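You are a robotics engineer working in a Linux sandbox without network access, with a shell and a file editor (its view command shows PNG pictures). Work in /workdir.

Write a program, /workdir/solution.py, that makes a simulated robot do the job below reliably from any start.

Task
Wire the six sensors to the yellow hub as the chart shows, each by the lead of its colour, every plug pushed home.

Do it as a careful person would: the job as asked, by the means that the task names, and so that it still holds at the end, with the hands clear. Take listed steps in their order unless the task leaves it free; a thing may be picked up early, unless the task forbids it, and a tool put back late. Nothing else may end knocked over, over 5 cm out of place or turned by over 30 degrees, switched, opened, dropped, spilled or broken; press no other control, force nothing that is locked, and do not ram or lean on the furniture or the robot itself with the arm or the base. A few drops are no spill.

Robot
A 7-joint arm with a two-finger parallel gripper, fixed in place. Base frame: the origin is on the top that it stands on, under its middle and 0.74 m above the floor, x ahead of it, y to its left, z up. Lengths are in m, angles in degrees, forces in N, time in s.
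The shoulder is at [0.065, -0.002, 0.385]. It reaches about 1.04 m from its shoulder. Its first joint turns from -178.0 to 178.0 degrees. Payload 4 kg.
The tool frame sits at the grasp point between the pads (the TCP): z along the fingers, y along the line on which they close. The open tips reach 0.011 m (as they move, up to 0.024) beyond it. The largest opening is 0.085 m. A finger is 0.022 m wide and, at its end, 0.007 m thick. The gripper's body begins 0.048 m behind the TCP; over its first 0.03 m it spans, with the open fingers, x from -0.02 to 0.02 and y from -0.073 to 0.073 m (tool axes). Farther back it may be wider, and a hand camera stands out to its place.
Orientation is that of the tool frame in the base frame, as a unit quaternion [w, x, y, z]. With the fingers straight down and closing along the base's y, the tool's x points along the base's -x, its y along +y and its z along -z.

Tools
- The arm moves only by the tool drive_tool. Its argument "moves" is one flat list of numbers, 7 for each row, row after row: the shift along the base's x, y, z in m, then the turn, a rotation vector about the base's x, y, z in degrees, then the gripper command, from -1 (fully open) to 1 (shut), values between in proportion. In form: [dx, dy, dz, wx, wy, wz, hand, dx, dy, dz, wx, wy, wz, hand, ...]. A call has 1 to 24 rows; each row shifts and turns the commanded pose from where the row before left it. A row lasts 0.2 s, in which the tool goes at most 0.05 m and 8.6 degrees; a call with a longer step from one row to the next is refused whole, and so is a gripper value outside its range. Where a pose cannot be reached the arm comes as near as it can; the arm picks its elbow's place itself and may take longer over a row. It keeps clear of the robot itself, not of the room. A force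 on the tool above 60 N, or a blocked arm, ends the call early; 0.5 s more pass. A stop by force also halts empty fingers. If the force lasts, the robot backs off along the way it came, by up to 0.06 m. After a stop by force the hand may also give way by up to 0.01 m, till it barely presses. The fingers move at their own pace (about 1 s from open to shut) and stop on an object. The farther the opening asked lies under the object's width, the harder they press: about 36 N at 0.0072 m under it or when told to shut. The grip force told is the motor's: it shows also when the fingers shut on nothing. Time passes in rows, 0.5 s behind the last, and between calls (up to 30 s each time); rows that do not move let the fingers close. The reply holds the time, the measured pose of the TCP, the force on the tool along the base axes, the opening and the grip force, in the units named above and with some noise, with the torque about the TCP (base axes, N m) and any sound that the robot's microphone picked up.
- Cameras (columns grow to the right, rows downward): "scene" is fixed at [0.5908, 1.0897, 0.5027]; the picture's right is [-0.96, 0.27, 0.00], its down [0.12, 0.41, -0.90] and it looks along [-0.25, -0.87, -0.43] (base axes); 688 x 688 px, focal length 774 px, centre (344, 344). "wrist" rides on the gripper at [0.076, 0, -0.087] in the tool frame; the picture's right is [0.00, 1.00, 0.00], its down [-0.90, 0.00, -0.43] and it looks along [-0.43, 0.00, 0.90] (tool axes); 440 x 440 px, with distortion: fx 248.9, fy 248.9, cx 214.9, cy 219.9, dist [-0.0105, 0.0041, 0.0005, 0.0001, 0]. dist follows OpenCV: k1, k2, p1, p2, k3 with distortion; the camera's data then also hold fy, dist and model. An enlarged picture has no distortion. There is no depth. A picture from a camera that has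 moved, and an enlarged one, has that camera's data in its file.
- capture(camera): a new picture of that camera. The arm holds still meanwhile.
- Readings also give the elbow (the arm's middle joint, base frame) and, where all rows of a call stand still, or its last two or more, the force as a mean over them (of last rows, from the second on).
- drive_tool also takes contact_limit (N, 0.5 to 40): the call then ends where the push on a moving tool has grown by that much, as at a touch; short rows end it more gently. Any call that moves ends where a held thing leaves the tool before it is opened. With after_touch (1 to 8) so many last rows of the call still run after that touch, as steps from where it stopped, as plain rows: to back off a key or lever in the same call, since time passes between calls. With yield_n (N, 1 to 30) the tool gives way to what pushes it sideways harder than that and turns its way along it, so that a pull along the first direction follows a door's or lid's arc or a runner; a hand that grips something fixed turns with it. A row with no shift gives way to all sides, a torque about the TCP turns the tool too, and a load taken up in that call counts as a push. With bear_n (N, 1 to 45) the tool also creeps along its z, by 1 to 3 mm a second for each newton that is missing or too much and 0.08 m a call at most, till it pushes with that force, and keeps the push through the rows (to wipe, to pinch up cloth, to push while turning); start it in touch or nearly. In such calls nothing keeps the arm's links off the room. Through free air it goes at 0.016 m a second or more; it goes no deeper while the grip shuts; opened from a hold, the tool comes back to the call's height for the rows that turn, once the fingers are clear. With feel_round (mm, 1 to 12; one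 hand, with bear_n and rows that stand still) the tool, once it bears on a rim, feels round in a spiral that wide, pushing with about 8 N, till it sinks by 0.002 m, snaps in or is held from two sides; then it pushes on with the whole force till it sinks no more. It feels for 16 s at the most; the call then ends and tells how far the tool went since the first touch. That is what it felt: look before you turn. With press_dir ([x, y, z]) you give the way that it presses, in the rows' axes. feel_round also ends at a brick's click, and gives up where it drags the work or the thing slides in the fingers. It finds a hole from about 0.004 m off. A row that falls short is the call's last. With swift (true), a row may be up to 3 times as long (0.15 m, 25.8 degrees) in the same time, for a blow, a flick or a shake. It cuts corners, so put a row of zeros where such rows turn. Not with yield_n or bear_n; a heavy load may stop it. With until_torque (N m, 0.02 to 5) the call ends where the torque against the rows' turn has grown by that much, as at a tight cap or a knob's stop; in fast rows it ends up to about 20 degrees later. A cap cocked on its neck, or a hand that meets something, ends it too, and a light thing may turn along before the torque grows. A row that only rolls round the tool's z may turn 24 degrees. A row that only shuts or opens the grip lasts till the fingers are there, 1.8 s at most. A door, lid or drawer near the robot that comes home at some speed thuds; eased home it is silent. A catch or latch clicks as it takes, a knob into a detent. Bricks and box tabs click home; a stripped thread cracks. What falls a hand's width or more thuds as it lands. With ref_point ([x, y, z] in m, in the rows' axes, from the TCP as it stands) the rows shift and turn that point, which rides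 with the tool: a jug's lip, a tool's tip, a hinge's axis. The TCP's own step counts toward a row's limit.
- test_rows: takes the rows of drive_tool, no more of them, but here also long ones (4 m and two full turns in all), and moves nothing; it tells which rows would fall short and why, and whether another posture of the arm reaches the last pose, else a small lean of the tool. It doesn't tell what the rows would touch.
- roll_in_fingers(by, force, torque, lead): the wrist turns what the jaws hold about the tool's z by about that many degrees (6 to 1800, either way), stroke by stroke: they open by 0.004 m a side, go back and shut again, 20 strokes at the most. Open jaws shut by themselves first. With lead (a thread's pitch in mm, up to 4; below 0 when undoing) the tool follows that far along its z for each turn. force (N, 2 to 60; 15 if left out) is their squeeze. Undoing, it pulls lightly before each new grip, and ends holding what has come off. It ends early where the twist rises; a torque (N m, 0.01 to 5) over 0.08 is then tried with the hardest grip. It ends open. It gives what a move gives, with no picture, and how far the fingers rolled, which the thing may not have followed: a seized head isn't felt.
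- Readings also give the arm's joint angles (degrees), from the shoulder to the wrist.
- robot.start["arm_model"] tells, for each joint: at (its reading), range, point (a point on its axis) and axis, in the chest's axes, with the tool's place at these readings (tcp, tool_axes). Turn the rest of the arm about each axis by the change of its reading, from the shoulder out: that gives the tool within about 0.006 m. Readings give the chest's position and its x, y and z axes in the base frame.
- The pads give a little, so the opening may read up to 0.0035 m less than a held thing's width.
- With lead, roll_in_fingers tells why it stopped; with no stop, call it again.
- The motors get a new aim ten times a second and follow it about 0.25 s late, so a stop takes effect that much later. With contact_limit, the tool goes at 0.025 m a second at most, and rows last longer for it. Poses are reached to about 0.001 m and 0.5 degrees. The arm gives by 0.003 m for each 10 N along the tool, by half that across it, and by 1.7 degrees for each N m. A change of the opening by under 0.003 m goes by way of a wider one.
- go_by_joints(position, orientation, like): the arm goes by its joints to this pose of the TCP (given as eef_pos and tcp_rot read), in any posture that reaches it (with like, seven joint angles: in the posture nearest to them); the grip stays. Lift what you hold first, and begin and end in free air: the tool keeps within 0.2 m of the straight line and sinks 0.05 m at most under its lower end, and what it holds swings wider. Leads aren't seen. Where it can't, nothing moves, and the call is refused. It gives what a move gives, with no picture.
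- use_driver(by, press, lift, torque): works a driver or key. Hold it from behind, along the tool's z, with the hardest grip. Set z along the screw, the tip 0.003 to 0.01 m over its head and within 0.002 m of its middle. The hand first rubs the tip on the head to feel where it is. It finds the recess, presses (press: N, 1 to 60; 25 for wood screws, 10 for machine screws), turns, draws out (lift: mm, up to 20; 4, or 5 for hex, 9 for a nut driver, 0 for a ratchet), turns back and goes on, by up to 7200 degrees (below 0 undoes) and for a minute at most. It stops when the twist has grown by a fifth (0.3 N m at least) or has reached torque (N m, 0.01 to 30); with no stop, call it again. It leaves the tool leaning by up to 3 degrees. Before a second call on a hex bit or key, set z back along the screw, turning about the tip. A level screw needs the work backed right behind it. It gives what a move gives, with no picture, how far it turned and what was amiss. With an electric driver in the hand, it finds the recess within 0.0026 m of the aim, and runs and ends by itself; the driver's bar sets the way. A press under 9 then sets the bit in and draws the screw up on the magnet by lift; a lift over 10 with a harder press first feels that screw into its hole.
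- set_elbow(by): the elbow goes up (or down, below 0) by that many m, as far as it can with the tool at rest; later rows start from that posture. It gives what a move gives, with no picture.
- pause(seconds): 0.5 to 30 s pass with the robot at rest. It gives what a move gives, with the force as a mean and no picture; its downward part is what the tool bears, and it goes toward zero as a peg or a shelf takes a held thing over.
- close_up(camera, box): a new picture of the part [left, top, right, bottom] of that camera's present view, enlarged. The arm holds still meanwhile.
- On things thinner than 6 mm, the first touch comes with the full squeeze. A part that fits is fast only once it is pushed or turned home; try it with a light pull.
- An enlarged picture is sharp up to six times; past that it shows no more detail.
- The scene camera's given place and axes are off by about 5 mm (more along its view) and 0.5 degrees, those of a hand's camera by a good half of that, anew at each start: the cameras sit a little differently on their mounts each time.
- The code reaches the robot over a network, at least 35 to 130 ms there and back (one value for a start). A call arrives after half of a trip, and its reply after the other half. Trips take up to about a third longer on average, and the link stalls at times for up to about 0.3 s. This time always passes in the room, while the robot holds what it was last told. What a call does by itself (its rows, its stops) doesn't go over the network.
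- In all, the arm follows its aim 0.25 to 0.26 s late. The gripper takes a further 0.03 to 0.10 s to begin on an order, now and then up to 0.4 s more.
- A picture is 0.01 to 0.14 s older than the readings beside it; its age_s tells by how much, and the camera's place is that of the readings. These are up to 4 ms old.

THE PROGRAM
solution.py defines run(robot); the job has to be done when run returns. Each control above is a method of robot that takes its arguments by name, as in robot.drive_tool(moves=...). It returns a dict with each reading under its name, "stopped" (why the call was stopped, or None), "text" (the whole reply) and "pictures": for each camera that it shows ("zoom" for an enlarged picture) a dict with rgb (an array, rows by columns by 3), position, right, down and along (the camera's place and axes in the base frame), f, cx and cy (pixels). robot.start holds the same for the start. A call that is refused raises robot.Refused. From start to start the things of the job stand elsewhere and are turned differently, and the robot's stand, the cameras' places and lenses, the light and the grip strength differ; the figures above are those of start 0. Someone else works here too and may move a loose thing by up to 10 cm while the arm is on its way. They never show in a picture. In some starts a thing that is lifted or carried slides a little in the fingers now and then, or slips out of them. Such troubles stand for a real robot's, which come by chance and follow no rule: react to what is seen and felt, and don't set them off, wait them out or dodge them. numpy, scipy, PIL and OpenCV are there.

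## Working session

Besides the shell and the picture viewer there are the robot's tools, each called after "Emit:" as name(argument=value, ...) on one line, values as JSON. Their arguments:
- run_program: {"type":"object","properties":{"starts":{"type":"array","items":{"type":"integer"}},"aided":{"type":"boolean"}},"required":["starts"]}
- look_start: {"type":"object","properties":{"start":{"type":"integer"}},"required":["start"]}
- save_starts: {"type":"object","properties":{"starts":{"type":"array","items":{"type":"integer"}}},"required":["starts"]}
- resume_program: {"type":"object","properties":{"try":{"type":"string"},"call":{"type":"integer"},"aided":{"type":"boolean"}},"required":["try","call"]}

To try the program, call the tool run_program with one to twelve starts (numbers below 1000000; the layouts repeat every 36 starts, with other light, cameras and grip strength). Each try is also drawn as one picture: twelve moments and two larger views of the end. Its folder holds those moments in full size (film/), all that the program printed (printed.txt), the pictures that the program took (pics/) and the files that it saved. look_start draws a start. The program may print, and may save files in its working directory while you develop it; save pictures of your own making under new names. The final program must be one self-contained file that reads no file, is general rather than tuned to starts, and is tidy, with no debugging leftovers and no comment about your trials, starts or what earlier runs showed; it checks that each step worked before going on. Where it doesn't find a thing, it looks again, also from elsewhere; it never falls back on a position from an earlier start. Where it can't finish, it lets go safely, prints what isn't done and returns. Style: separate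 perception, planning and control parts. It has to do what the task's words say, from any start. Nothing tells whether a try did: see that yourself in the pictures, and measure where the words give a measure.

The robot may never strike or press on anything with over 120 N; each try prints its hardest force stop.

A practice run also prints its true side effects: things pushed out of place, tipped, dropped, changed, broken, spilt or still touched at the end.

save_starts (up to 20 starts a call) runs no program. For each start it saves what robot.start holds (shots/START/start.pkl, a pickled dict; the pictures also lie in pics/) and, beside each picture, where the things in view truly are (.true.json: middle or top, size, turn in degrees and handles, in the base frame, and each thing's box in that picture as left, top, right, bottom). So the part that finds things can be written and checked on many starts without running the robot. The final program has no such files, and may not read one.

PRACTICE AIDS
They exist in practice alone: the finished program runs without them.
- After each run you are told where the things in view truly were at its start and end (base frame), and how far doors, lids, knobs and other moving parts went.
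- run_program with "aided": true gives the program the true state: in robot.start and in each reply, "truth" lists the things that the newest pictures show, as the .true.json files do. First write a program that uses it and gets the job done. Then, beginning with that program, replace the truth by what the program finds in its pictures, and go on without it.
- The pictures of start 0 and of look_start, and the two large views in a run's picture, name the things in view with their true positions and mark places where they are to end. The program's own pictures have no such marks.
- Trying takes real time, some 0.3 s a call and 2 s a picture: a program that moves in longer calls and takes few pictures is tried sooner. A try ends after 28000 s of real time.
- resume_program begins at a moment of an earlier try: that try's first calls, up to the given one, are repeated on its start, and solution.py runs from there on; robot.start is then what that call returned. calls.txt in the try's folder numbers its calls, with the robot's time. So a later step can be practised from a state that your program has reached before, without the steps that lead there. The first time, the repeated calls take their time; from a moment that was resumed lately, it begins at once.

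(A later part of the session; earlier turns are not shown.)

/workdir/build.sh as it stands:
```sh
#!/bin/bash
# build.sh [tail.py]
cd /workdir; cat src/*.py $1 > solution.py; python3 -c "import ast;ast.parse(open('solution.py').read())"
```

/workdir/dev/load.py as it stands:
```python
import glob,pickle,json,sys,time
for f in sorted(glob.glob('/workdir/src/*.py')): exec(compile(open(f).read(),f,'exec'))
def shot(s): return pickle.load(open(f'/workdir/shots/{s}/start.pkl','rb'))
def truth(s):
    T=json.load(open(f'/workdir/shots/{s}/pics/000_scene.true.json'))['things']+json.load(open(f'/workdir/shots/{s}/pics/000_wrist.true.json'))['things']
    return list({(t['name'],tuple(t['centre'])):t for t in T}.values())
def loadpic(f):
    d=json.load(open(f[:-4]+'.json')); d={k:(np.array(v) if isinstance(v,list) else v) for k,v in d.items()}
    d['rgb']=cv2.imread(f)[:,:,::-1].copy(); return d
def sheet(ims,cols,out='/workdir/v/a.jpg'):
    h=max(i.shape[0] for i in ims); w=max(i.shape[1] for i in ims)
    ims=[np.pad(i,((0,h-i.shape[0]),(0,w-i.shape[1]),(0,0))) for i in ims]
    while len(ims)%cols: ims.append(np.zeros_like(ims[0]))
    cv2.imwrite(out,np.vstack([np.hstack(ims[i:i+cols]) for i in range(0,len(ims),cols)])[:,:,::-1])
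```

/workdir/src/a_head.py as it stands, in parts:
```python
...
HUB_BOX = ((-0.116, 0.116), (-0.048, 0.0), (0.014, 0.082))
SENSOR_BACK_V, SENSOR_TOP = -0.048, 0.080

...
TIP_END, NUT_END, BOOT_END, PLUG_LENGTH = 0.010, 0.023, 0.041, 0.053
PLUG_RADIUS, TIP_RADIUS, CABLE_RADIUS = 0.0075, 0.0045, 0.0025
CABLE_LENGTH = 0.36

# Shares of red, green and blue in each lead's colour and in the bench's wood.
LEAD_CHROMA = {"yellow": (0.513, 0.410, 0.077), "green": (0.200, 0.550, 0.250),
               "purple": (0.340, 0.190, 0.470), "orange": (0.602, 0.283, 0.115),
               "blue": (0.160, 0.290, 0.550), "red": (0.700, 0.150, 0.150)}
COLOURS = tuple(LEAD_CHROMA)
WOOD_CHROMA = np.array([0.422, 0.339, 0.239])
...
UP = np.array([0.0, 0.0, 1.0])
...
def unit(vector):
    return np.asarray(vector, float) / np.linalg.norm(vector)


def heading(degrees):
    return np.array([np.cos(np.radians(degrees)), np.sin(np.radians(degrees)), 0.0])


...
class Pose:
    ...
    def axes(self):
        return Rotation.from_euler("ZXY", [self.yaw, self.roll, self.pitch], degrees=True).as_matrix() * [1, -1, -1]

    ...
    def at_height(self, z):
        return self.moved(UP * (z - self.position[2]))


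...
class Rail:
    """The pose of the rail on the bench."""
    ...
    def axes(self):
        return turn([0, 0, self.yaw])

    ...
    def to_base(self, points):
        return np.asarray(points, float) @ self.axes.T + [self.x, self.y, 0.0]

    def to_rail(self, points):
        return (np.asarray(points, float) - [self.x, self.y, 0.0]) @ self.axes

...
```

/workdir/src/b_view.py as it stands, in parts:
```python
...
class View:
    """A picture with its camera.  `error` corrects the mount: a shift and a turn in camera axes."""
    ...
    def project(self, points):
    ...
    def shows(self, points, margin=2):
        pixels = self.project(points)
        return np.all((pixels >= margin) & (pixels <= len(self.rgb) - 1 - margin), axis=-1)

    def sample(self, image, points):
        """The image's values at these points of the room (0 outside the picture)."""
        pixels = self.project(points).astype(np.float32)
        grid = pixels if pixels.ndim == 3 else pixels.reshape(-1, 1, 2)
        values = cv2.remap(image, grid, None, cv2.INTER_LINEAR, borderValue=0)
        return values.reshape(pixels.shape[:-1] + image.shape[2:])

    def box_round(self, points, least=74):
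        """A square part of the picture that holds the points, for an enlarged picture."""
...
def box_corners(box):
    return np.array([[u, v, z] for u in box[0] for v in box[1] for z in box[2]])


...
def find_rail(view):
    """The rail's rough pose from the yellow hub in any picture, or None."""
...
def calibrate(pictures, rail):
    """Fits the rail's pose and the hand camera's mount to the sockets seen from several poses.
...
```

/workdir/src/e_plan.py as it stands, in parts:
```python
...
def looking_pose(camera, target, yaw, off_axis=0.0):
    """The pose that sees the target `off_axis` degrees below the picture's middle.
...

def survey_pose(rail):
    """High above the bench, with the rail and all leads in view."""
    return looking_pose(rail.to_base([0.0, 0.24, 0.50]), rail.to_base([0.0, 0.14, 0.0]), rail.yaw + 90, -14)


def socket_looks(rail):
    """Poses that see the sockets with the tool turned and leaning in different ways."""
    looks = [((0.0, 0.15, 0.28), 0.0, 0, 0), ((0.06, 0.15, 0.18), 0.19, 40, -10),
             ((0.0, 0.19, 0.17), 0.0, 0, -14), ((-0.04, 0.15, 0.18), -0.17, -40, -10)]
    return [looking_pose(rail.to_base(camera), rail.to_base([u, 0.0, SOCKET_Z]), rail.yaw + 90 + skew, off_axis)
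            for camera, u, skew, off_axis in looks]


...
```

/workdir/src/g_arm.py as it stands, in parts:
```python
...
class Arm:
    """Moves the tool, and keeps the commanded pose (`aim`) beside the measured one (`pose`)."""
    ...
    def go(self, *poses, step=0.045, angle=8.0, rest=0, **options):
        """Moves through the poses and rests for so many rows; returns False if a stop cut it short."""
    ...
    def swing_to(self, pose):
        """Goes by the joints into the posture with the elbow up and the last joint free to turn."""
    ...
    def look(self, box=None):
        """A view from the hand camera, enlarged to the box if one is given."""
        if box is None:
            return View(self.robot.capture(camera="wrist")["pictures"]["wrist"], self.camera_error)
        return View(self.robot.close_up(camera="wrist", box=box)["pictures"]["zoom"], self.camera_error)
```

View /workdir/v/a.jpg

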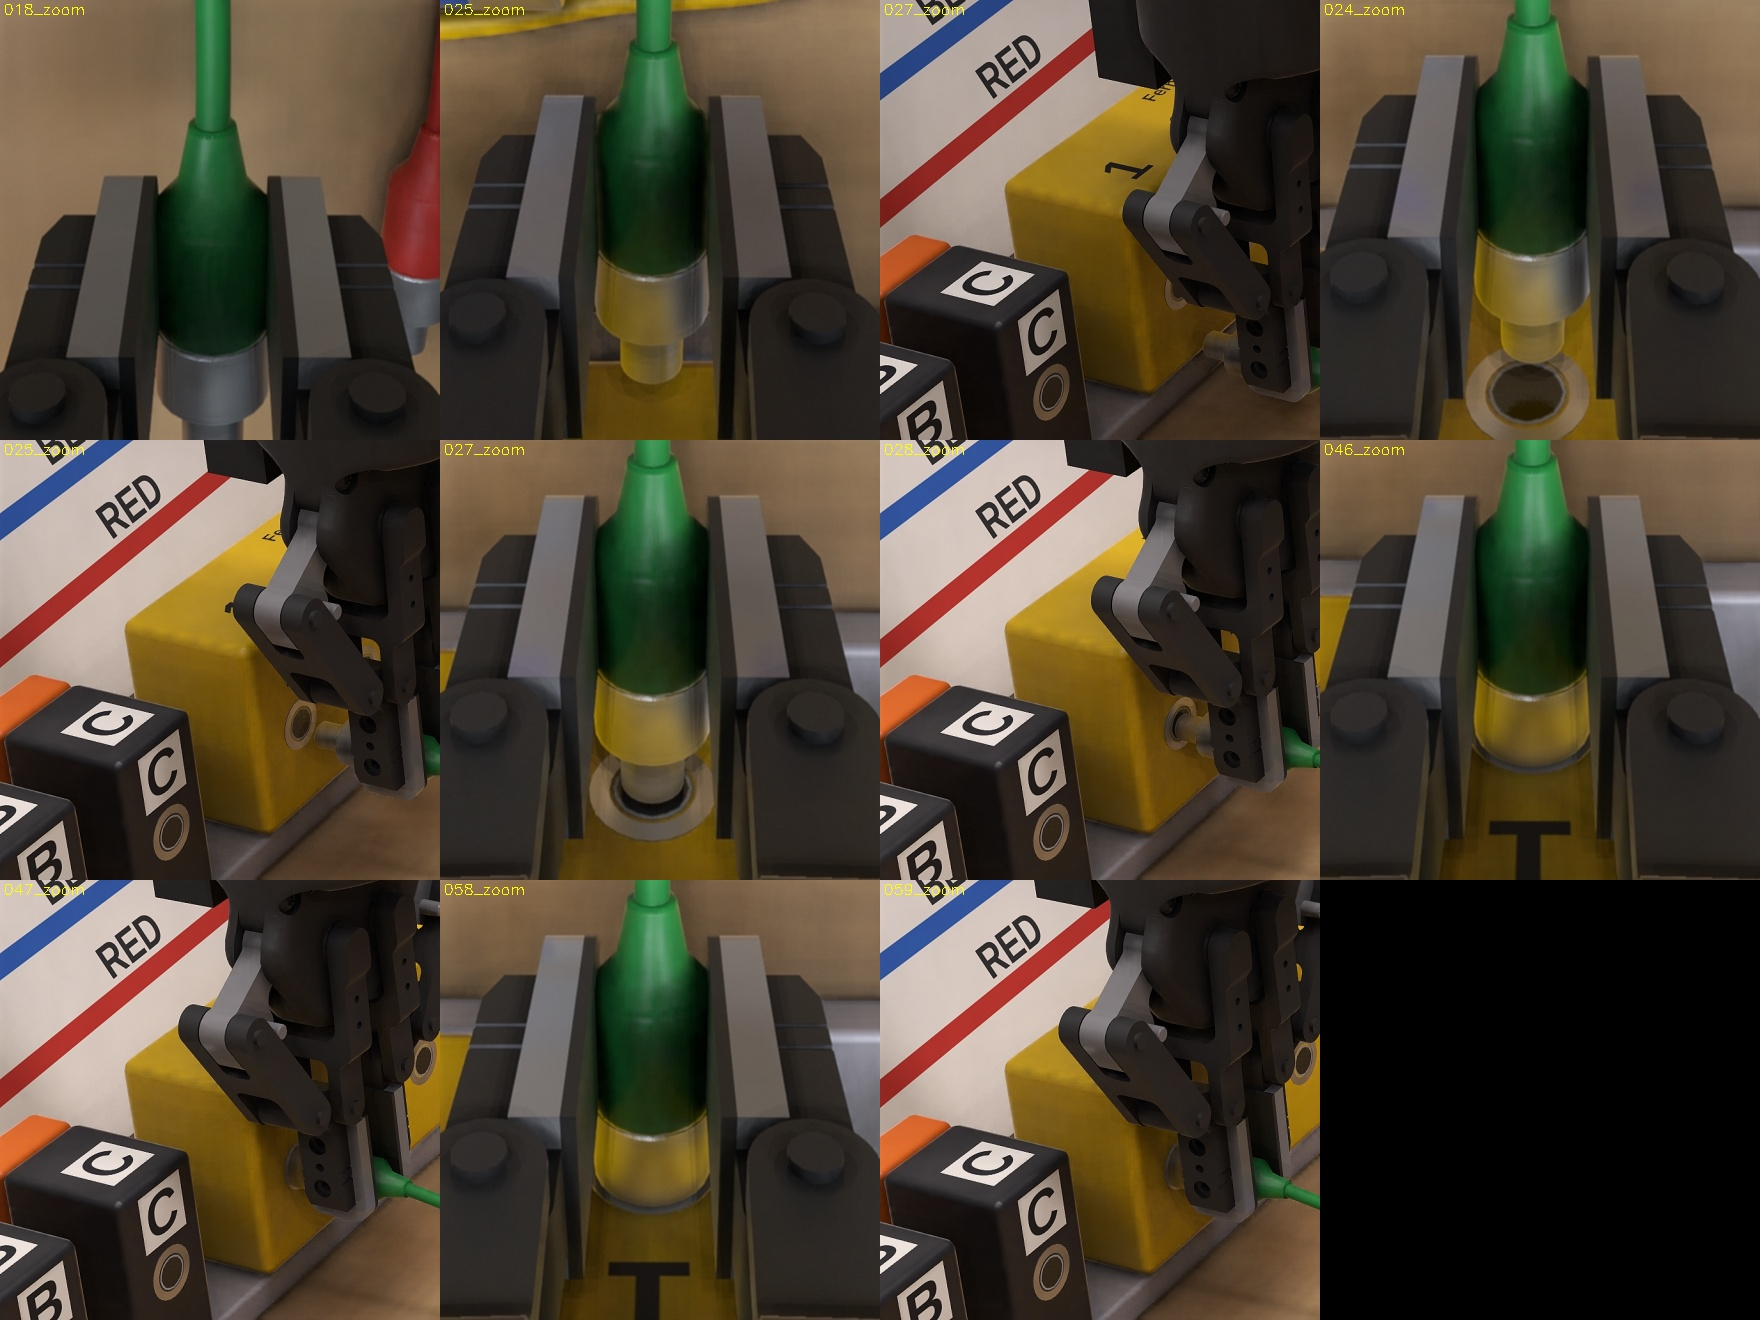

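```bash
cd /workdir && python3 - <<'E'
import re
p='src/a_head.py'; s=open(p).read()
s=s[:s.index('LEAD_CHROMA = {')]+'''LEAD_CHROMA = {"yellow": (0.498, 0.402, 0.100), "green": (0.230, 0.515, 0.255),
               "purple": (0.346, 0.217, 0.437), "orange": (0.585, 0.282, 0.133),
               "blue": (0.215, 0.293, 0.492), "red": (0.646, 0.198, 0.156)}
'''+s[s.index('COLOURS = tuple'):]
open(p,'w').write(s)
p='src/e_plan.py'; s=open(p).read()
a=s.index('def survey_pose'); b=s.index('def socket_looks')
s=s[:a]+'''def survey_poses(rail):
    """Three poses high above the bench, each with the rail and all leads in view."""
    return [looking_pose(rail.to_base(camera), rail.to_base([0.02, 0.14, 0.0]), rail.yaw + 90, -14)
            for camera in ((-0.10, 0.27, 0.50), (0.10, 0.25, 0.48), (0.0, 0.07, 0.50))]


'''+s[b:]
open(p,'w').write(s)
E
cat > dev/exp2.py <<'E'
def run(robot):
    import pickle
    arm=Arm(robot)
    rail=find_rail(View(robot.start['pictures']['scene']))
    arm.go(arm.aim.at_height(0.42))
    p=survey_poses(rail)[0]
    arm.swing_to(p)
    arm.go(p,rest=1)
    v=arm.look()
    rail=find_rail(v) or rail
    out={'first':v.picture}
    pics=[]
    for p in socket_looks(rail):
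        ok=arm.go(p,rest=1)
        pics.append(arm.look().picture)
    rail,arm.camera_error,ok=calibrate(pics,rail)
    out['rail']=(rail.x,rail.y,rail.yaw); out['err']=arm.camera_error
    p=looking_pose(rail.to_base([-0.03,0.10,0.42]),rail.to_base([0,-0.15,0.16]),rail.yaw+90,-10)
    ok=arm.go(p,rest=1); print(ok,arm.joints)
    out['chart']=arm.look().picture
    out['survey']=[]
    for p in survey_poses(rail):
        ok=arm.go(p,rest=1); print(ok,arm.joints)
        v=arm.look()
        out['survey'].append([arm.look(v.box_round(rail.to_base(box_corners(((a,b),(0,0.32),(0,0)))))).picture for a,b in((-0.44,0.04),(-0.02,0.46))])
    pickle.dump(out,open('data.pkl','wb'))
E
./build.sh dev/exp2.py
```

```text
(no output)
```

Emit:
run_program(starts=[0,29,18,34,15])

```text
start 0: the program ran to its end; ended at 23 s after 26 calls; force stops 0; side effects: none; picture: runs/008_start0/film.png
truly, at the start (base frame, m): yellow lead middle [0.361, 0.24, 0.003]; yellow plug middle [0.493, 0.395, 0.008], turned 139.0 degrees; yellow plug middle [0.23, 0.084, 0.008], turned 145.0 degrees; green lead middle [0.368, 0.428, 0.003]; green plug middle [0.507, 0.577, 0.008], turned 132.0 degrees; green plug middle [0.209, 0.302, 0.008], turned 112.0 degrees; purple lead middle [0.535, 0.299, 0.003]; purple plug middle [0.685, 0.437, 0.008], turned 122.0 degrees; purple plug middle [0.382, 0.162, 0.008], turned 124.0 degrees; orange lead middle [0.309, 0.326, 0.003]; orange plug middle [0.463, 0.46, 0.008], turned 128.0 degrees; orange plug middle [0.152, 0.194, 0.008], turned 127.0 degrees; blue lead middle [0.353, 0.103, 0.003]; blue plug middle [0.502, 0.242, 0.008], turned 123.0 degrees; blue plug middle [0.205, -0.039, 0.008], turned 127.0 degrees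; red lead middle [0.304, 0.173, 0.004]
truly, at the end (base frame, m): yellow lead middle [0.361, 0.24, 0.003]; yellow plug middle [0.493, 0.395, 0.008], turned 139.0 degrees; yellow plug middle [0.23, 0.084, 0.008], turned 145.0 degrees; green lead middle [0.368, 0.428, 0.003]; green plug middle [0.507, 0.577, 0.008], turned 132.0 degrees; green plug middle [0.209, 0.302, 0.008], turned 112.0 degrees; purple lead middle [0.535, 0.299, 0.003]; purple plug middle [0.685, 0.437, 0.008], turned 122.0 degrees; purple plug middle [0.382, 0.162, 0.008], turned 124.0 degrees; orange lead middle [0.309, 0.326, 0.003]; orange plug middle [0.463, 0.46, 0.008], turned 128.0 degrees; orange plug middle [0.152, 0.194, 0.008], turned 127.0 degrees; blue lead middle [0.353, 0.103, 0.003]; blue plug middle [0.502, 0.242, 0.008], turned 123.0 degrees; blue plug middle [0.205, -0.039, 0.008], turned 127.0 degrees; red lead middle [0.304, 0.173, 0.004]
True [45.0, 6.5, 6.2, 112.7, 32.8, 55.8, 76.5]
True [47.6, -10.4, -5.2, 114.8, 4.2, 62.6, 80.2]
True [44.6, 29.0, -2.3, 70.7, 2.0, 89.7, 88.2]
True [11.0, 19.8, -0.7, 87.8, -17.7, 81.7, 127.7]

start 29: the program ran to its end; ended at 30 s after 26 calls; force stops 0; side effects: none; picture: runs/008_start29/film.png
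truly, at the start (base frame, m): yellow lead middle [0.532, 0.384, 0.003]; yellow plug middle [0.736, 0.394, 0.008], turned 89.0 degrees; yellow plug middle [0.328, 0.376, 0.008], turned 89.0 degrees; green lead middle [0.604, 0.459, 0.003]; green plug middle [0.809, 0.465, 0.008], turned 88.0 degrees; green plug middle [0.4, 0.456, 0.008], turned 87.0 degrees; purple lead middle [0.693, 0.213, 0.003]; purple plug middle [0.897, 0.221, 0.008], turned 78.0 degrees; purple plug middle [0.489, 0.2, 0.008], turned 85.0 degrees; orange lead middle [0.434, 0.43, 0.003]; orange plug middle [0.637, 0.404, 0.008], turned 79.0 degrees; orange plug middle [0.232, 0.458, 0.008], turned 79.0 degrees; blue lead middle [0.543, 0.289, 0.003]; blue plug middle [0.748, 0.287, 0.008], turned 85.0 degrees; blue plug middle [0.339, 0.295, 0.008], turned 85.0 degrees; red lead middle [0.357, 0.235, 0.003]
truly, at the end (base frame, m): yellow lead middle [0.532, 0.384, 0.003]; yellow plug middle [0.736, 0.394, 0.008], turned 89.0 degrees; yellow plug middle [0.328, 0.376, 0.008], turned 89.0 degrees; green lead middle [0.604, 0.459, 0.003]; green plug middle [0.809, 0.465, 0.008], turned 88.0 degrees; green plug middle [0.4, 0.456, 0.008], turned 87.0 degrees; purple lead middle [0.693, 0.213, 0.003]; purple plug middle [0.897, 0.221, 0.008], turned 78.0 degrees; purple plug middle [0.489, 0.2, 0.008], turned 85.0 degrees; orange lead middle [0.434, 0.43, 0.003]; orange plug middle [0.637, 0.404, 0.008], turned 79.0 degrees; orange plug middle [0.232, 0.458, 0.008], turned 79.0 degrees; blue lead middle [0.543, 0.289, 0.003]; blue plug middle [0.748, 0.287, 0.008], turned 85.0 degrees; blue plug middle [0.339, 0.295, 0.008], turned 85.0 degrees; red lead middle [0.357, 0.235, 0.003]
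True [45.1, 32.4, 10.9, 74.5, 20.6, 85.9, 49.2]
True [53.5, 27.2, 3.1, 70.1, 11.2, 76.6, 36.8]
True [31.1, 51.7, -1.3, 28.1, -3.2, 103.6, 57.2]
True [9.8, 23.2, -6.3, 83.1, -17.0, 67.0, 80.6]

start 18: the program ran to its end; ended at 28 s after 26 calls; force stops 0; side effects: none; picture: runs/008_start18/film.png
truly, at the start (base frame, m): yellow lead middle [0.626, 0.426, 0.003]; yellow plug middle [0.831, 0.432, 0.008], turned 87.0 degrees; yellow plug middle [0.422, 0.424, 0.008], turned 88.0 degrees; green lead middle [0.539, 0.522, 0.003]; green plug middle [0.744, 0.532, 0.008], turned 89.0 degrees; green plug middle [0.335, 0.515, 0.008], turned 88.0 degrees; purple lead middle [0.638, 0.259, 0.003]; purple plug middle [0.842, 0.242, 0.008], turned 78.0 degrees; purple plug middle [0.434, 0.276, 0.008], turned 82.0 degrees; orange lead middle [0.301, 0.43, 0.003]; orange plug middle [0.503, 0.462, 0.008], turned 95.0 degrees; orange plug middle [0.098, 0.4, 0.008], turned 95.0 degrees; blue lead middle [0.302, 0.271, 0.003]; blue plug middle [0.505, 0.295, 0.008], turned 104.0 degrees; blue plug middle [0.099, 0.249, 0.008], turned 100.0 degrees; red lead middle [0.458, 0.328, 0.003]
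truly, at the end (base frame, m): yellow lead middle [0.626, 0.426, 0.003]; yellow plug middle [0.831, 0.432, 0.008], turned 87.0 degrees; yellow plug middle [0.422, 0.424, 0.008], turned 88.0 degrees; green lead middle [0.539, 0.522, 0.003]; green plug middle [0.744, 0.532, 0.008], turned 89.0 degrees; green plug middle [0.335, 0.515, 0.008], turned 88.0 degrees; purple lead middle [0.638, 0.259, 0.003]; purple plug middle [0.842, 0.242, 0.008], turned 78.0 degrees; purple plug middle [0.434, 0.276, 0.008], turned 82.0 degrees; orange lead middle [0.301, 0.43, 0.003]; orange plug middle [0.503, 0.462, 0.008], turned 95.0 degrees; orange plug middle [0.098, 0.4, 0.008], turned 95.0 degrees; blue lead middle [0.302, 0.271, 0.003]; blue plug middle [0.505, 0.295, 0.008], turned 104.0 degrees; blue plug middle [0.099, 0.249, 0.008], turned 100.0 degrees; red lead middle [0.458, 0.328, 0.003]
True [52.3, 31.1, 8.8, 76.5, 19.7, 88.7, 41.0]
True [62.2, 28.2, 3.9, 68.4, 11.4, 79.0, 29.0]
True [36.5, 50.5, -1.2, 30.7, -4.3, 102.8, 52.0]
True [17.8, 18.5, -5.4, 90.0, -17.3, 62.5, 74.5]

start 34: the program ran to its end; ended at 25 s after 26 calls; force stops 0; side effects: none; picture: runs/008_start34/film.png
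truly, at the start (base frame, m): yellow lead middle [0.635, 0.267, 0.003]; yellow plug middle [0.84, 0.268, 0.008], turned 86.0 degrees; yellow plug middle [0.431, 0.27, 0.008], turned 86.0 degrees; green lead middle [0.668, 0.357, 0.003]; green plug middle [0.873, 0.352, 0.008], turned 85.0 degrees; green plug middle [0.464, 0.365, 0.008], turned 84.0 degrees; purple lead middle [0.518, 0.15, 0.003]; purple plug middle [0.722, 0.167, 0.008], turned 87.0 degrees; purple plug middle [0.314, 0.132, 0.008], turned 87.0 degrees; orange lead middle [0.407, 0.337, 0.003]; orange plug middle [0.61, 0.317, 0.008], turned 80.0 degrees; orange plug middle [0.203, 0.359, 0.008], turned 81.0 degrees; blue lead middle [0.426, 0.111, 0.003]; blue plug middle [0.631, 0.112, 0.008], turned 74.0 degrees; blue plug middle [0.222, 0.115, 0.008], turned 77.0 degrees; red lead middle [0.34, 0.174, 0.005]
truly, at the end (base frame, m): yellow lead middle [0.635, 0.267, 0.003]; yellow plug middle [0.84, 0.268, 0.008], turned 86.0 degrees; yellow plug middle [0.431, 0.27, 0.008], turned 86.0 degrees; green lead middle [0.668, 0.357, 0.003]; green plug middle [0.873, 0.352, 0.008], turned 85.0 degrees; green plug middle [0.464, 0.365, 0.008], turned 84.0 degrees; purple lead middle [0.518, 0.15, 0.003]; purple plug middle [0.722, 0.167, 0.008], turned 87.0 degrees; purple plug middle [0.314, 0.132, 0.008], turned 87.0 degrees; orange lead middle [0.407, 0.337, 0.003]; orange plug middle [0.61, 0.317, 0.008], turned 80.0 degrees; orange plug middle [0.203, 0.359, 0.008], turned 81.0 degrees; blue lead middle [0.426, 0.111, 0.003]; blue plug middle [0.631, 0.112, 0.008], turned 74.0 degrees; blue plug middle [0.222, 0.115, 0.008], turned 77.0 degrees; red lead middle [0.34, 0.174, 0.005]
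True [28.2, 24.0, -2.0, 88.3, 28.9, 78.9, 49.4]
True [35.9, 16.8, -11.0, 86.1, 16.0, 70.5, 38.5]
True [21.7, 51.4, -10.4, 28.6, 5.1, 107.7, 62.2]
True [-11.4, 22.1, -19.1, 85.9, -12.8, 68.9, 87.9]

start 15: the program ran to its end; ended at 26 s after 26 calls; force stops 0; side effects: none; picture: runs/008_start15/film.png
truly, at the start (base frame, m): yellow lead middle [0.469, 0.322, 0.003]; yellow plug middle [0.669, 0.281, 0.008], turned 66.0 degrees; yellow plug middle [0.269, 0.366, 0.008], turned 66.0 degrees; green lead middle [0.556, 0.373, 0.003]; green plug middle [0.76, 0.385, 0.008], turned 90.0 degrees; green plug middle [0.352, 0.364, 0.008], turned 89.0 degrees; purple lead middle [0.503, 0.179, 0.003]; purple plug middle [0.705, 0.15, 0.008], turned 83.0 degrees; purple plug middle [0.301, 0.209, 0.008], turned 82.0 degrees; orange lead middle [0.287, 0.309, 0.006]; orange plug middle [0.46, 0.399, 0.008], turned -45.0 degrees; orange plug middle [0.086, 0.291, 0.008], turned 93.0 degrees; blue lead middle [0.371, 0.14, 0.003]; blue plug middle [0.571, 0.11, 0.008], turned 63.0 degrees; blue plug middle [0.167, 0.136, 0.008], turned 87.0 degrees; red lead middle [0.407, 0.244, 0.003]
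truly, at the end (base frame, m): yellow lead middle [0.469, 0.322, 0.003]; yellow plug middle [0.669, 0.281, 0.008], turned 66.0 degrees; yellow plug middle [0.269, 0.366, 0.008], turned 66.0 degrees; green lead middle [0.556, 0.373, 0.003]; green plug middle [0.76, 0.385, 0.008], turned 90.0 degrees; green plug middle [0.352, 0.364, 0.008], turned 89.0 degrees; purple lead middle [0.503, 0.179, 0.003]; purple plug middle [0.705, 0.15, 0.008], turned 83.0 degrees; purple plug middle [0.301, 0.209, 0.008], turned 82.0 degrees; orange lead middle [0.287, 0.309, 0.006]; orange plug middle [0.46, 0.399, 0.008], turned -45.0 degrees; orange plug middle [0.086, 0.291, 0.008], turned 93.0 degrees; blue lead middle [0.371, 0.14, 0.003]; blue plug middle [0.571, 0.11, 0.008], turned 63.0 degrees; blue plug middle [0.167, 0.136, 0.008], turned 87.0 degrees; red lead middle [0.407, 0.244, 0.003]
True [27.1, 18.9, -7.6, 96.0, 29.6, 78.8, 44.7]
True [35.6, 12.6, -16.5, 91.8, 16.7, 70.2, 33.5]
True [21.2, 45.2, -14.2, 42.6, 6.1, 101.8, 58.9]
True [-12.9, 15.8, -18.8, 94.8, -15.7, 66.8, 91.2]
```

```bash
cd /workdir && cat > src/d_leads.py <<'E'
# ---------------------------------------------------------------------------
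# Perception: leads and plugs
# ---------------------------------------------------------------------------
def white_balance(view, rail):
    """Gains for red, green and blue that give the bench's wood its standard colour."""
    spots = np.stack(np.meshgrid(np.linspace(-0.25, 0.3, 40), np.linspace(0.03, 0.25, 20), [0.0]), -1)
    spots = rail.to_base(spots.reshape(-1, 3))
    return WOOD_CHROMA / np.median(view.sample(view.rgb.astype(np.float32), spots[view.shows(spots)]), axis=0)


def beyond_plain(chroma):
    """How far a chroma lies from all blends of wood and grey."""
    to_grey = 1 / 3 - WOOD_CHROMA
    offset = np.asarray(chroma) - WOOD_CHROMA
    return offset - np.clip(offset @ to_grey / (to_grey @ to_grey), 0, 1)[..., None] * to_grey


def colour_labels(rgb, gains):
    """For each pixel the index of its lead colour, or -1."""
    lit = rgb * gains + 0.02 * WOOD_CHROMA
    offset = beyond_plain(lit / lit.sum(-1, keepdims=True))
    colours = beyond_plain(list(LEAD_CHROMA.values()))
    sizes = np.linalg.norm(colours, axis=1)
    along = offset @ colours.T / sizes
    nearest = along.argmax(-1)
    return np.where(along.max(-1) > 0.47 * sizes[nearest], nearest, -1)


class Sight:
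    """An enlarged view, split into the leads' colours."""

    def __init__(self, view, gains):
        self.view = view
        smooth = cv2.GaussianBlur(view.rgb.astype(np.float32), (0, 0), 0.7)
        self.labels = colour_labels(cv2.resize(smooth, None, fx=2, fy=2), gains)
        lit = smooth * gains + 0.02 * WOOD_CHROMA
        self.blue_share = (lit[..., 2] / lit.sum(-1)).astype(np.float32)
        self.depths = {}

    def depth_map(self, colour):
        """How many pixels inside the colour's outline each pixel lies; other leads hide nothing of it."""
        if colour not in self.depths:
            mask = (self.labels == COLOURS.index(colour)).astype(np.uint8)
            mask = cv2.morphologyEx(mask, cv2.MORPH_OPEN, np.ones((3, 3)))
            size = int(0.018 * self.view.f / self.view.position[2]) | 1
            closed = cv2.morphologyEx(mask, cv2.MORPH_CLOSE, np.ones((min(size, 41),) * 2))
            mask |= closed & cv2.dilate((self.labels >= 0).astype(np.uint8), np.ones((3, 3)))
            mask = cv2.morphologyEx(mask, cv2.MORPH_CLOSE, np.ones((5, 5)))
            inside, outside = (cv2.distanceTransform(part, cv2.DIST_L2, 5) for part in (mask, 1 - mask))
            signed = np.where(mask, inside - 0.5, 0.5 - np.minimum(outside, 200))
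            self.depths[colour] = cv2.resize(signed, None, fx=0.5, fy=0.5, interpolation=cv2.INTER_AREA) / 2
        return self.depths[colour]

    def inside(self, colour, points):
        """How far inside the colour's outline the points appear (below 0 outside, NaN if not shown)."""
        points = np.asarray(points)
        pixels = self.view.project(points)
        values = ndimage.map_coordinates(self.depth_map(colour), [pixels[..., 1], pixels[..., 0]], order=1, cval=np.nan)
        return values * ((points - self.view.position) @ self.view.axes[:, 2]) / self.view.f


@dataclass
class Plug:
    """A plug: its tip and the direction in which the tip points."""
    colour: str
    tip: np.ndarray
    way: np.ndarray
    misfit: float = 0.0

    def back(self, distance):
        return self.tip - np.multiply.outer(distance, self.way)


@dataclass
class Lead:
    """What a survey shows of one lead: points along its middle, and its plugs."""
    colour: str
    points: np.ndarray
    radii: np.ndarray
    plugs: list


def lead_volume(stations, colour, grid, levels):
    """How deep inside the colour's outline each cell lies in the least favourable of the stations' views."""
    volume = np.empty((len(levels),) + grid.shape[:2], np.float32)
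    rows, columns = np.array(grid.shape[:2]) - 1
    cells = np.float32([[0, 0], [columns, 0], [0, rows], [columns, rows]])
    corners = grid[[0, 0, -1, -1], [0, -1, 0, -1]]
    for index, level in enumerate(levels):
        seen = []
        for sights in stations:
            best = np.full(grid.shape[:2], np.nan, np.float32)
            for sight in sights:
                view = sight.view
                to_pixels = cv2.getPerspectiveTransform(cells, np.float32(view.project(corners + UP * level)))
                values = cv2.warpPerspective(sight.depth_map(colour), to_pixels, (columns + 1, rows + 1),
                                             flags=cv2.INTER_LINEAR | cv2.WARP_INVERSE_MAP, borderValue=np.nan)
                along = view.axes[:, 2]
                distance = np.float32(grid @ along + (UP * level - view.position) @ along)
                best = np.fmax(best, values * distance / view.f)
            seen.append(best)
        volume[index] = np.where(np.isfinite(seen).sum(0) >= 2, np.fmin.reduce(seen), -0.01)
    return volume


def lead_points(stations, colour, rail):
    """Points along the middle of a lead, with its radius at each, carved from several views."""
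    u, v = np.meshgrid(np.arange(-0.46, 0.48, 0.0015), np.arange(-0.03, 0.36, 0.0015))
    grid = rail.to_base(np.stack([u, v, 0 * u], -1))
    levels = np.arange(0.0, 0.085, 0.0025)
    volume = np.maximum(lead_volume(stations, colour, grid, levels), -0.003)
    volume[:, (np.abs(u) < RAIL_HALF_LENGTH) & (v < 0.009)] = -0.003
    volume[levels > 0.015] -= 0.01 * ((np.abs(u) < RAIL_HALF_LENGTH) & (v < 0.016))
    radius = volume.max(0)
    weights = np.maximum(volume - (radius - 0.0012), 0) * (radius > 0)
    pooled = [cv2.GaussianBlur(layer, (0, 0), 1.5) for layer in (np.tensordot(levels, weights, 1), weights.sum(0))]
    height = pooled[0] / np.maximum(pooled[1], 1e-12)
    ridge = (radius > 0.0007) & (radius > cv2.dilate(radius, np.ones((3, 3))) - 0.0008)
    pieces, count = ndimage.label(cv2.dilate(ridge.astype(np.uint8), np.ones((3, 3))))
    ridge &= np.bincount(pieces[ridge], minlength=count + 1)[pieces] >= 10
    points = grid[ridge] + np.outer(np.maximum(height[ridge], CABLE_RADIUS), UP)
    return points, radius[ridge]


def plug_outline(plug, eye):
    """Points on the outline of the plug's coloured part, as seen from the eye."""
    distance, radius, slope = BOOT_PROFILE.T
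    ray = unit(plug.back(BOOT_END) - eye)
    side = unit(np.cross(plug.way, ray))
    facing = np.cross(plug.way, side)
    lean = np.clip(slope * (ray @ plug.way) / abs(ray @ facing), -0.95, 0.95)
    flanks = [plug.back(distance) + radius[:, None] * (np.outer(lean, facing) + sign * np.outer(np.sqrt(1 - lean ** 2), side))
              for sign in (1, -1)]
    angles = np.radians(np.linspace(-55, 55, 7))
    rim = plug.back(NUT_END) + radius[0] * (np.outer(np.cos(angles), facing) + np.outer(np.sin(angles), side))
    return np.vstack([*flanks, rim])


def outline_misses(plug, sights):
    return np.concatenate([sight.inside(plug.colour, plug_outline(plug, sight.view.position)) for sight in sights])


def fit_plug(guess, sights, spread, up=UP):
    """Moves the plug until its outline matches the sights.

    `spread` tells how far it may be from the guess: along, sideways and up in m, then turned and tilted in radians.
    """
    side = unit(np.cross(up, guess.way))
    top = np.cross(guess.way, side)

    def plug_at(change):
        along, sideways, lift, swing, tilt = change * spread
        way = unit(guess.way + swing * side + tilt * top)
        middle = guess.back(GRIP_BACK) + along * guess.way + sideways * side + lift * top
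        return Plug(guess.colour, middle + GRIP_BACK * way, way)

    def misfit(change):
        misses = np.nan_to_num(outline_misses(plug_at(change), sights)) / 0.0005
        return np.concatenate([np.sign(misses) * np.sqrt(2 * np.sqrt(1 + misses ** 2) - 2), change])

    plug = plug_at(optimize.least_squares(misfit, np.full(5, 0.05), diff_step=1e-3, max_nfev=40, x_scale=0.1).x)
    misses = np.abs(outline_misses(plug, sights))
    misses = misses[np.isfinite(misses)]
    plug.misfit = float(np.minimum(misses, 0.003).mean()) if len(misses) >= 20 else np.inf
    return plug


def metal_share(plug, sights):
    """How much of the nut and tip looks like bare metal."""
    points = plug.back(np.linspace(0.003, NUT_END - 0.003, 9))
    seen = [sight.view.sample(sight.blue_share, points[sight.view.shows(points)]) for sight in sights
            if sight.view.shows(points).any()]
    return float(np.mean(np.abs(np.concatenate(seen) - 1 / 3) < 0.055)) if seen else 0.0


def plug_at_boot(colour, boot, sights):
    """The plug that best fits a thick spot of a lead."""
    def misfit(plug):
        return np.nanmean(np.minimum(np.abs(outline_misses(plug, sights)), 0.004))

    guess = min((Plug(colour, boot + 0.033 * heading(angle), heading(angle)) for angle in range(0, 360, 15)), key=misfit)
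    return fit_plug(guess, sights, [0.01, 0.01, 0.01, 0.5, 0.2])


def find_lead(stations, colour, rail):
    points, radii = lead_points(stations, colour, rail)
    plugs, open_spots = [], radii > 0.0045
    while open_spots.any() and len(plugs) < 6:
        boot = points[np.argmax(radii * open_spots)]
        open_spots &= np.linalg.norm(points - boot, axis=1) > 0.022
        sights = [sight for sights in stations for sight in sights if sight.view.shows(boot, margin=25)]
        if len(sights) >= 2:
            plugs.append(plug_at_boot(colour, boot, sights))
            plugs[-1].metal = metal_share(plugs[-1], sights)
    return Lead(colour, points, radii, sorted(plugs, key=lambda plug: plug.misfit))


E
python3 - <<'E'
p='/workdir/src/a_head.py'; s=open(p).read()
s=s.replace('CABLE_LENGTH = 0.36\n','''CABLE_LENGTH = 0.36
GRIP_BACK = 0.035
# The coloured boot: distance from the tip, radius, and the radius's change with that distance.
BOOT_PROFILE = np.array([(s, 0.0073, 0.0) for s in (0.025, 0.029, 0.033, 0.037, 0.040)]
                        + [(s, 0.0032 + 0.2 * (PLUG_LENGTH - s), -0.2) for s in (0.046, 0.049, 0.052)]
                        + [(s, 0.0024, 0.0) for s in (0.056, 0.060)])
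''').replace('SENSOR_BACK_V,','RAIL_HALF_LENGTH = 0.310\nSENSOR_BACK_V,')
open(p,'w').write(s)
E
cat > /tmp/a.py <<'E'
exec(open('/workdir/dev/load.py').read())
BGR={'yellow':(230,200,0),'green':(0,170,0),'purple':(160,40,220),'orange':(255,130,0),'blue':(30,80,255),'red':(255,0,0)}
ims=[]
for s in [0,29,18,34,15]:
    D=pickle.load(open(f'/workdir/runs/008_start{s}/data.pkl','rb')); rail=Rail(*D['rail']); e=D['err']
    gains=white_balance(View(D['first'],e),rail)
    t=time.time()
    st=[[Sight(View(p,e),gains) for p in ps] for ps in D['survey']]
    leads=[find_lead(st,c,rail) for c in COLOURS]
    print(s,np.round(D['rail'],3),round(time.time()-t,1))
    im=np.full((520,940,3),255,np.uint8)
    T=[t for t in truth(s) if t['name'].endswith('plug')]
    for L in leads:
        q=rail.to_rail(L.points)
        im[(360-q[:,1]*1000).astype(int).clip(0,519),(q[:,0]*1000+460).astype(int)]=BGR[L.colour]
        im[(515-q[:,2]*4000).astype(int).clip(0,519),(q[:,0]*1000+460).astype(int)]=BGR[L.colour]
        for p in L.plugs:
            a,b=[(int(x[0]*1000+460),int(360-x[1]*1000)) for x in rail.to_rail([p.tip,p.back(0.053)])]
            cv2.line(im,a,b,(0,0,0),1); cv2.circle(im,a,3,(0,0,0))
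            c=p.back(0.0265); d=min([np.array(t['centre'])-c for t in T],key=np.linalg.norm)
            print('  ',L.colour,(rail.to_rail(c)*1000).round(1),'tilt',round(np.degrees(p.way[2])),'fit',round(p.misfit*1000,2),'metal',round(p.metal,2),'err',np.round([d@p.way*1000,np.cross(p.way,d)[2]*1000],1) if L.colour!='red' else '')
    ims.append(im)
sheet(ims,2)
E
python3 /tmp/a.py
```

```text
0 [ 0.445  0.148 44.945] 3.0
   yellow [207.6 140.    7.1] tilt 5 fit 0.45 metal 0.86 err [0.6 0.8]
   yellow [-197.6  106.1    9.5] tilt 8 fit 1.0 metal 0.85 err [-0.1 -0.5]
   green [346.7 259.2   7.4] tilt 1 fit 0.24 metal 0.89 err [-0.1  0.6]
   green [-58.6 275.4   8. ] tilt 3 fit 0.33 metal 1.0 err [ 0.2 -0.2]
   purple [373.6  33.4   6.7] tilt -4 fit 0.35 metal 0.81 err [-0.2  1.6]
   purple [-35.3  54.4   9.2] tilt 7 fit 0.46 metal 1.0 err [-0.3  0. ]
   orange [232.4 207.3   6.7] tilt 3 fit 0.41 metal 0.83 err [0.3 0.8]
   orange [-175.2  239.1    8.1] tilt 4 fit 0.47 metal 0.93 err [ 0.2 -0.4]
   blue [-303.5   36.4    6.4] tilt -7 fit 0.5 metal 0.78 err [-1.3 -0.6]
   blue [104.9  24.7   4.9] tilt -15 fit 0.79 metal 0.86 err [0.3 1.6]
   red [-283.2   85.8    7.1] tilt 0 fit 0.39 metal 0.81 err 
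   red [106.7 188.2   8.2] tilt 10 fit 0.5 metal 1.0 err 
29 [0.521 0.19  0.011] 2.7
   yellow [215.7 203.5   9. ] tilt 8 fit 0.59 metal 0.89 err [-0.4  0.1]
   yellow [-192.   185.3    9.3] tilt 8 fit 0.75 metal 0.93 err [ 0.4 -0.3]
   green [288.6 274.6   7.8] tilt 1 fit 0.26 metal 0.93 err [-0.1 -0.1]
   green [-120.5  264.8    7.9] tilt 6 fit 0.29 metal 1.0 err [ 0.1 -0.8]
   purple [376.6  30.8   7.9] tilt -1 fit 0.24 metal 0.81 err [-0.2 -0.3]
   purple [-31.6   9.8  10.2] tilt 9 fit 0.31 metal 1.0 err [-0.3  0.3]
   orange [116.9 213.6   7.8] tilt 4 fit 0.39 metal 0.94 err [-0.5 -0.1]
   orange [-288.3  267.1    8.8] tilt 10 fit 0.6 metal 0.85 err [ 0.2 -0.4]
   blue [-181.8  103.6    7.6] tilt 5 fit 0.47 metal 0.96 err [-0.1 -1. ]
   blue [228.1  95.7   5.2] tilt -12 fit 0.52 metal 0.75 err [-1.4  0.8]
   red [-368.3   34.7    6.9] tilt 3 fit 0.3 metal 0.81 err 
   red [40.  63.5  8.4] tilt 6 fit 0.33 metal 1.0 err 
18 [ 0.469  0.241 -0.147] 3.0
   yellow [-48.  183.3   7.5] tilt 3 fit 0.63 metal 0.94 err [-0.3  0.2]
   yellow [359.1 190.8  10. ] tilt 10 fit 0.69 metal 0.78 err [1.8 1.3]
   green [-135.7  274.6    8.1] tilt 5 fit 0.31 metal 1.0 err [-0.7  0.7]
   green [272.9 291.2   7.6] tilt -1 fit 0.35 metal 0.93 err [1.1 0.7]
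   purple [-35.9  35.4   8.4] tilt 3 fit 0.27 metal 1.0 err [-0.6  0.2]
   purple [371.5   1.9   8.3] tilt 1 fit 0.35 metal 0.81 err [1.2 0.4]
   purple [371.4   1.9   8.4] tilt 1 fit 0.35 metal 0.81 err [1.3 0.4]
   orange [ 31.8 221.2   8.3] tilt 5 fit 0.43 metal 1.0 err [ 1.3 -0.1]
   orange [-369.5  158.1   11.8] tilt 15 fit 0.64 metal 0.64 err [ 1.  -0.6]
   blue [-372.4    6.8    6.8] tilt -6 fit 0.4 metal 0.74 err [-2.3 -0.2]
   blue [-372.4    6.7    6.7] tilt -6 fit 0.4 metal 0.74 err [-2.4 -0.2]
   blue [35.2 54.9 10. ] tilt 12 fit 0.69 metal 1.0 err [-0.1 -0.6]
   red [-215.6  102.9    8.5] tilt 6 fit 0.31 metal 0.96 err 
   red [191.6  74.8   7.3] tilt 0 fit 0.39 metal 0.92 err 
34 [ 0.52   0.091 -0.149] 3.0
   yellow [-88.9 178.9   9.8] tilt 3 fit 0.7 metal 0.94 err [ 0.2 -0.2]
   yellow [317.6 176.   10.5] tilt 11 fit 0.8 metal 0.85 err [1.7 2.1]
   green [350.4 259.8   9.3] tilt 1 fit 0.23 metal 0.89 err [2.1 2.5]
   green [-56.5 273.8   9.5] tilt 3 fit 0.28 metal 1.0 err [-0.2 -0.4]
   purple [-206.3   41.2    9.9] tilt 5 fit 0.24 metal 0.96 err [-0.7  0.4]
   purple [200.4  75.5   8.7] tilt 1 fit 0.33 metal 0.97 err [1.8 1.2]
   orange [ 89.4 225.3   9.1] tilt 4 fit 0.4 metal 0.94 err [0.1 1.2]
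   orange [-314.2  267.5   12.3] tilt 11 fit 0.61 metal 0.78 err [2.2 0.3]
   orange [-314.4  267.5   12.1] tilt 11 fit 0.61 metal 0.78 err [2.2 0.3]
   blue [-298.8   23.5    8.7] tilt -4 fit 0.43 metal 0.85 err [-1.  -0.1]
   blue [109.9  21.2  10.3] tilt 7 fit 0.54 metal 1.0 err [1.1 0.3]
   red [13.4 21.7 14.5] tilt 6 fit 0.46 metal 1.0 err 
15 [0.47  0.091 0.039] 3.2
   yellow [198.8 189.5   9. ] tilt 7 fit 0.72 metal 0.83 err [0.1 0.6]
   yellow [-200.2  274.6    8.8] tilt 8 fit 0.86 metal 0.93 err [ 0.6 -0.6]
   green [-118.   272.4    8. ] tilt 6 fit 0.29 metal 1.0 err [-0.3 -0.8]
   green [291.  293.6   7.3] tilt 3 fit 0.3 metal 0.96 err [-0.7  0.4]
   purple [-169.1  118.2    8.3] tilt 2 fit 0.26 metal 1.0 err [-0.1 -0.2]
   purple [235.3  57.7   7.1] tilt -2 fit 0.36 metal 0.89 err [-0.5  1.2]
   orange [-10.1 307.2   7. ] tilt 3 fit 0.44 metal 0.97 err [1.  0.5]
   blue [-303.4   44.8    7.5] tilt -3 fit 0.34 metal 0.81 err [-0.5 -0.6]
   blue [100.2  19.1   7.1] tilt -10 fit 0.62 metal 0.86 err [0.6 0.3]
   red [-267.   158.5    7.8] tilt 2 fit 0.37 metal 0.89 err 
   red [141.3 151.2   7.9] tilt 6 fit 0.44 metal 0.94 err 
```

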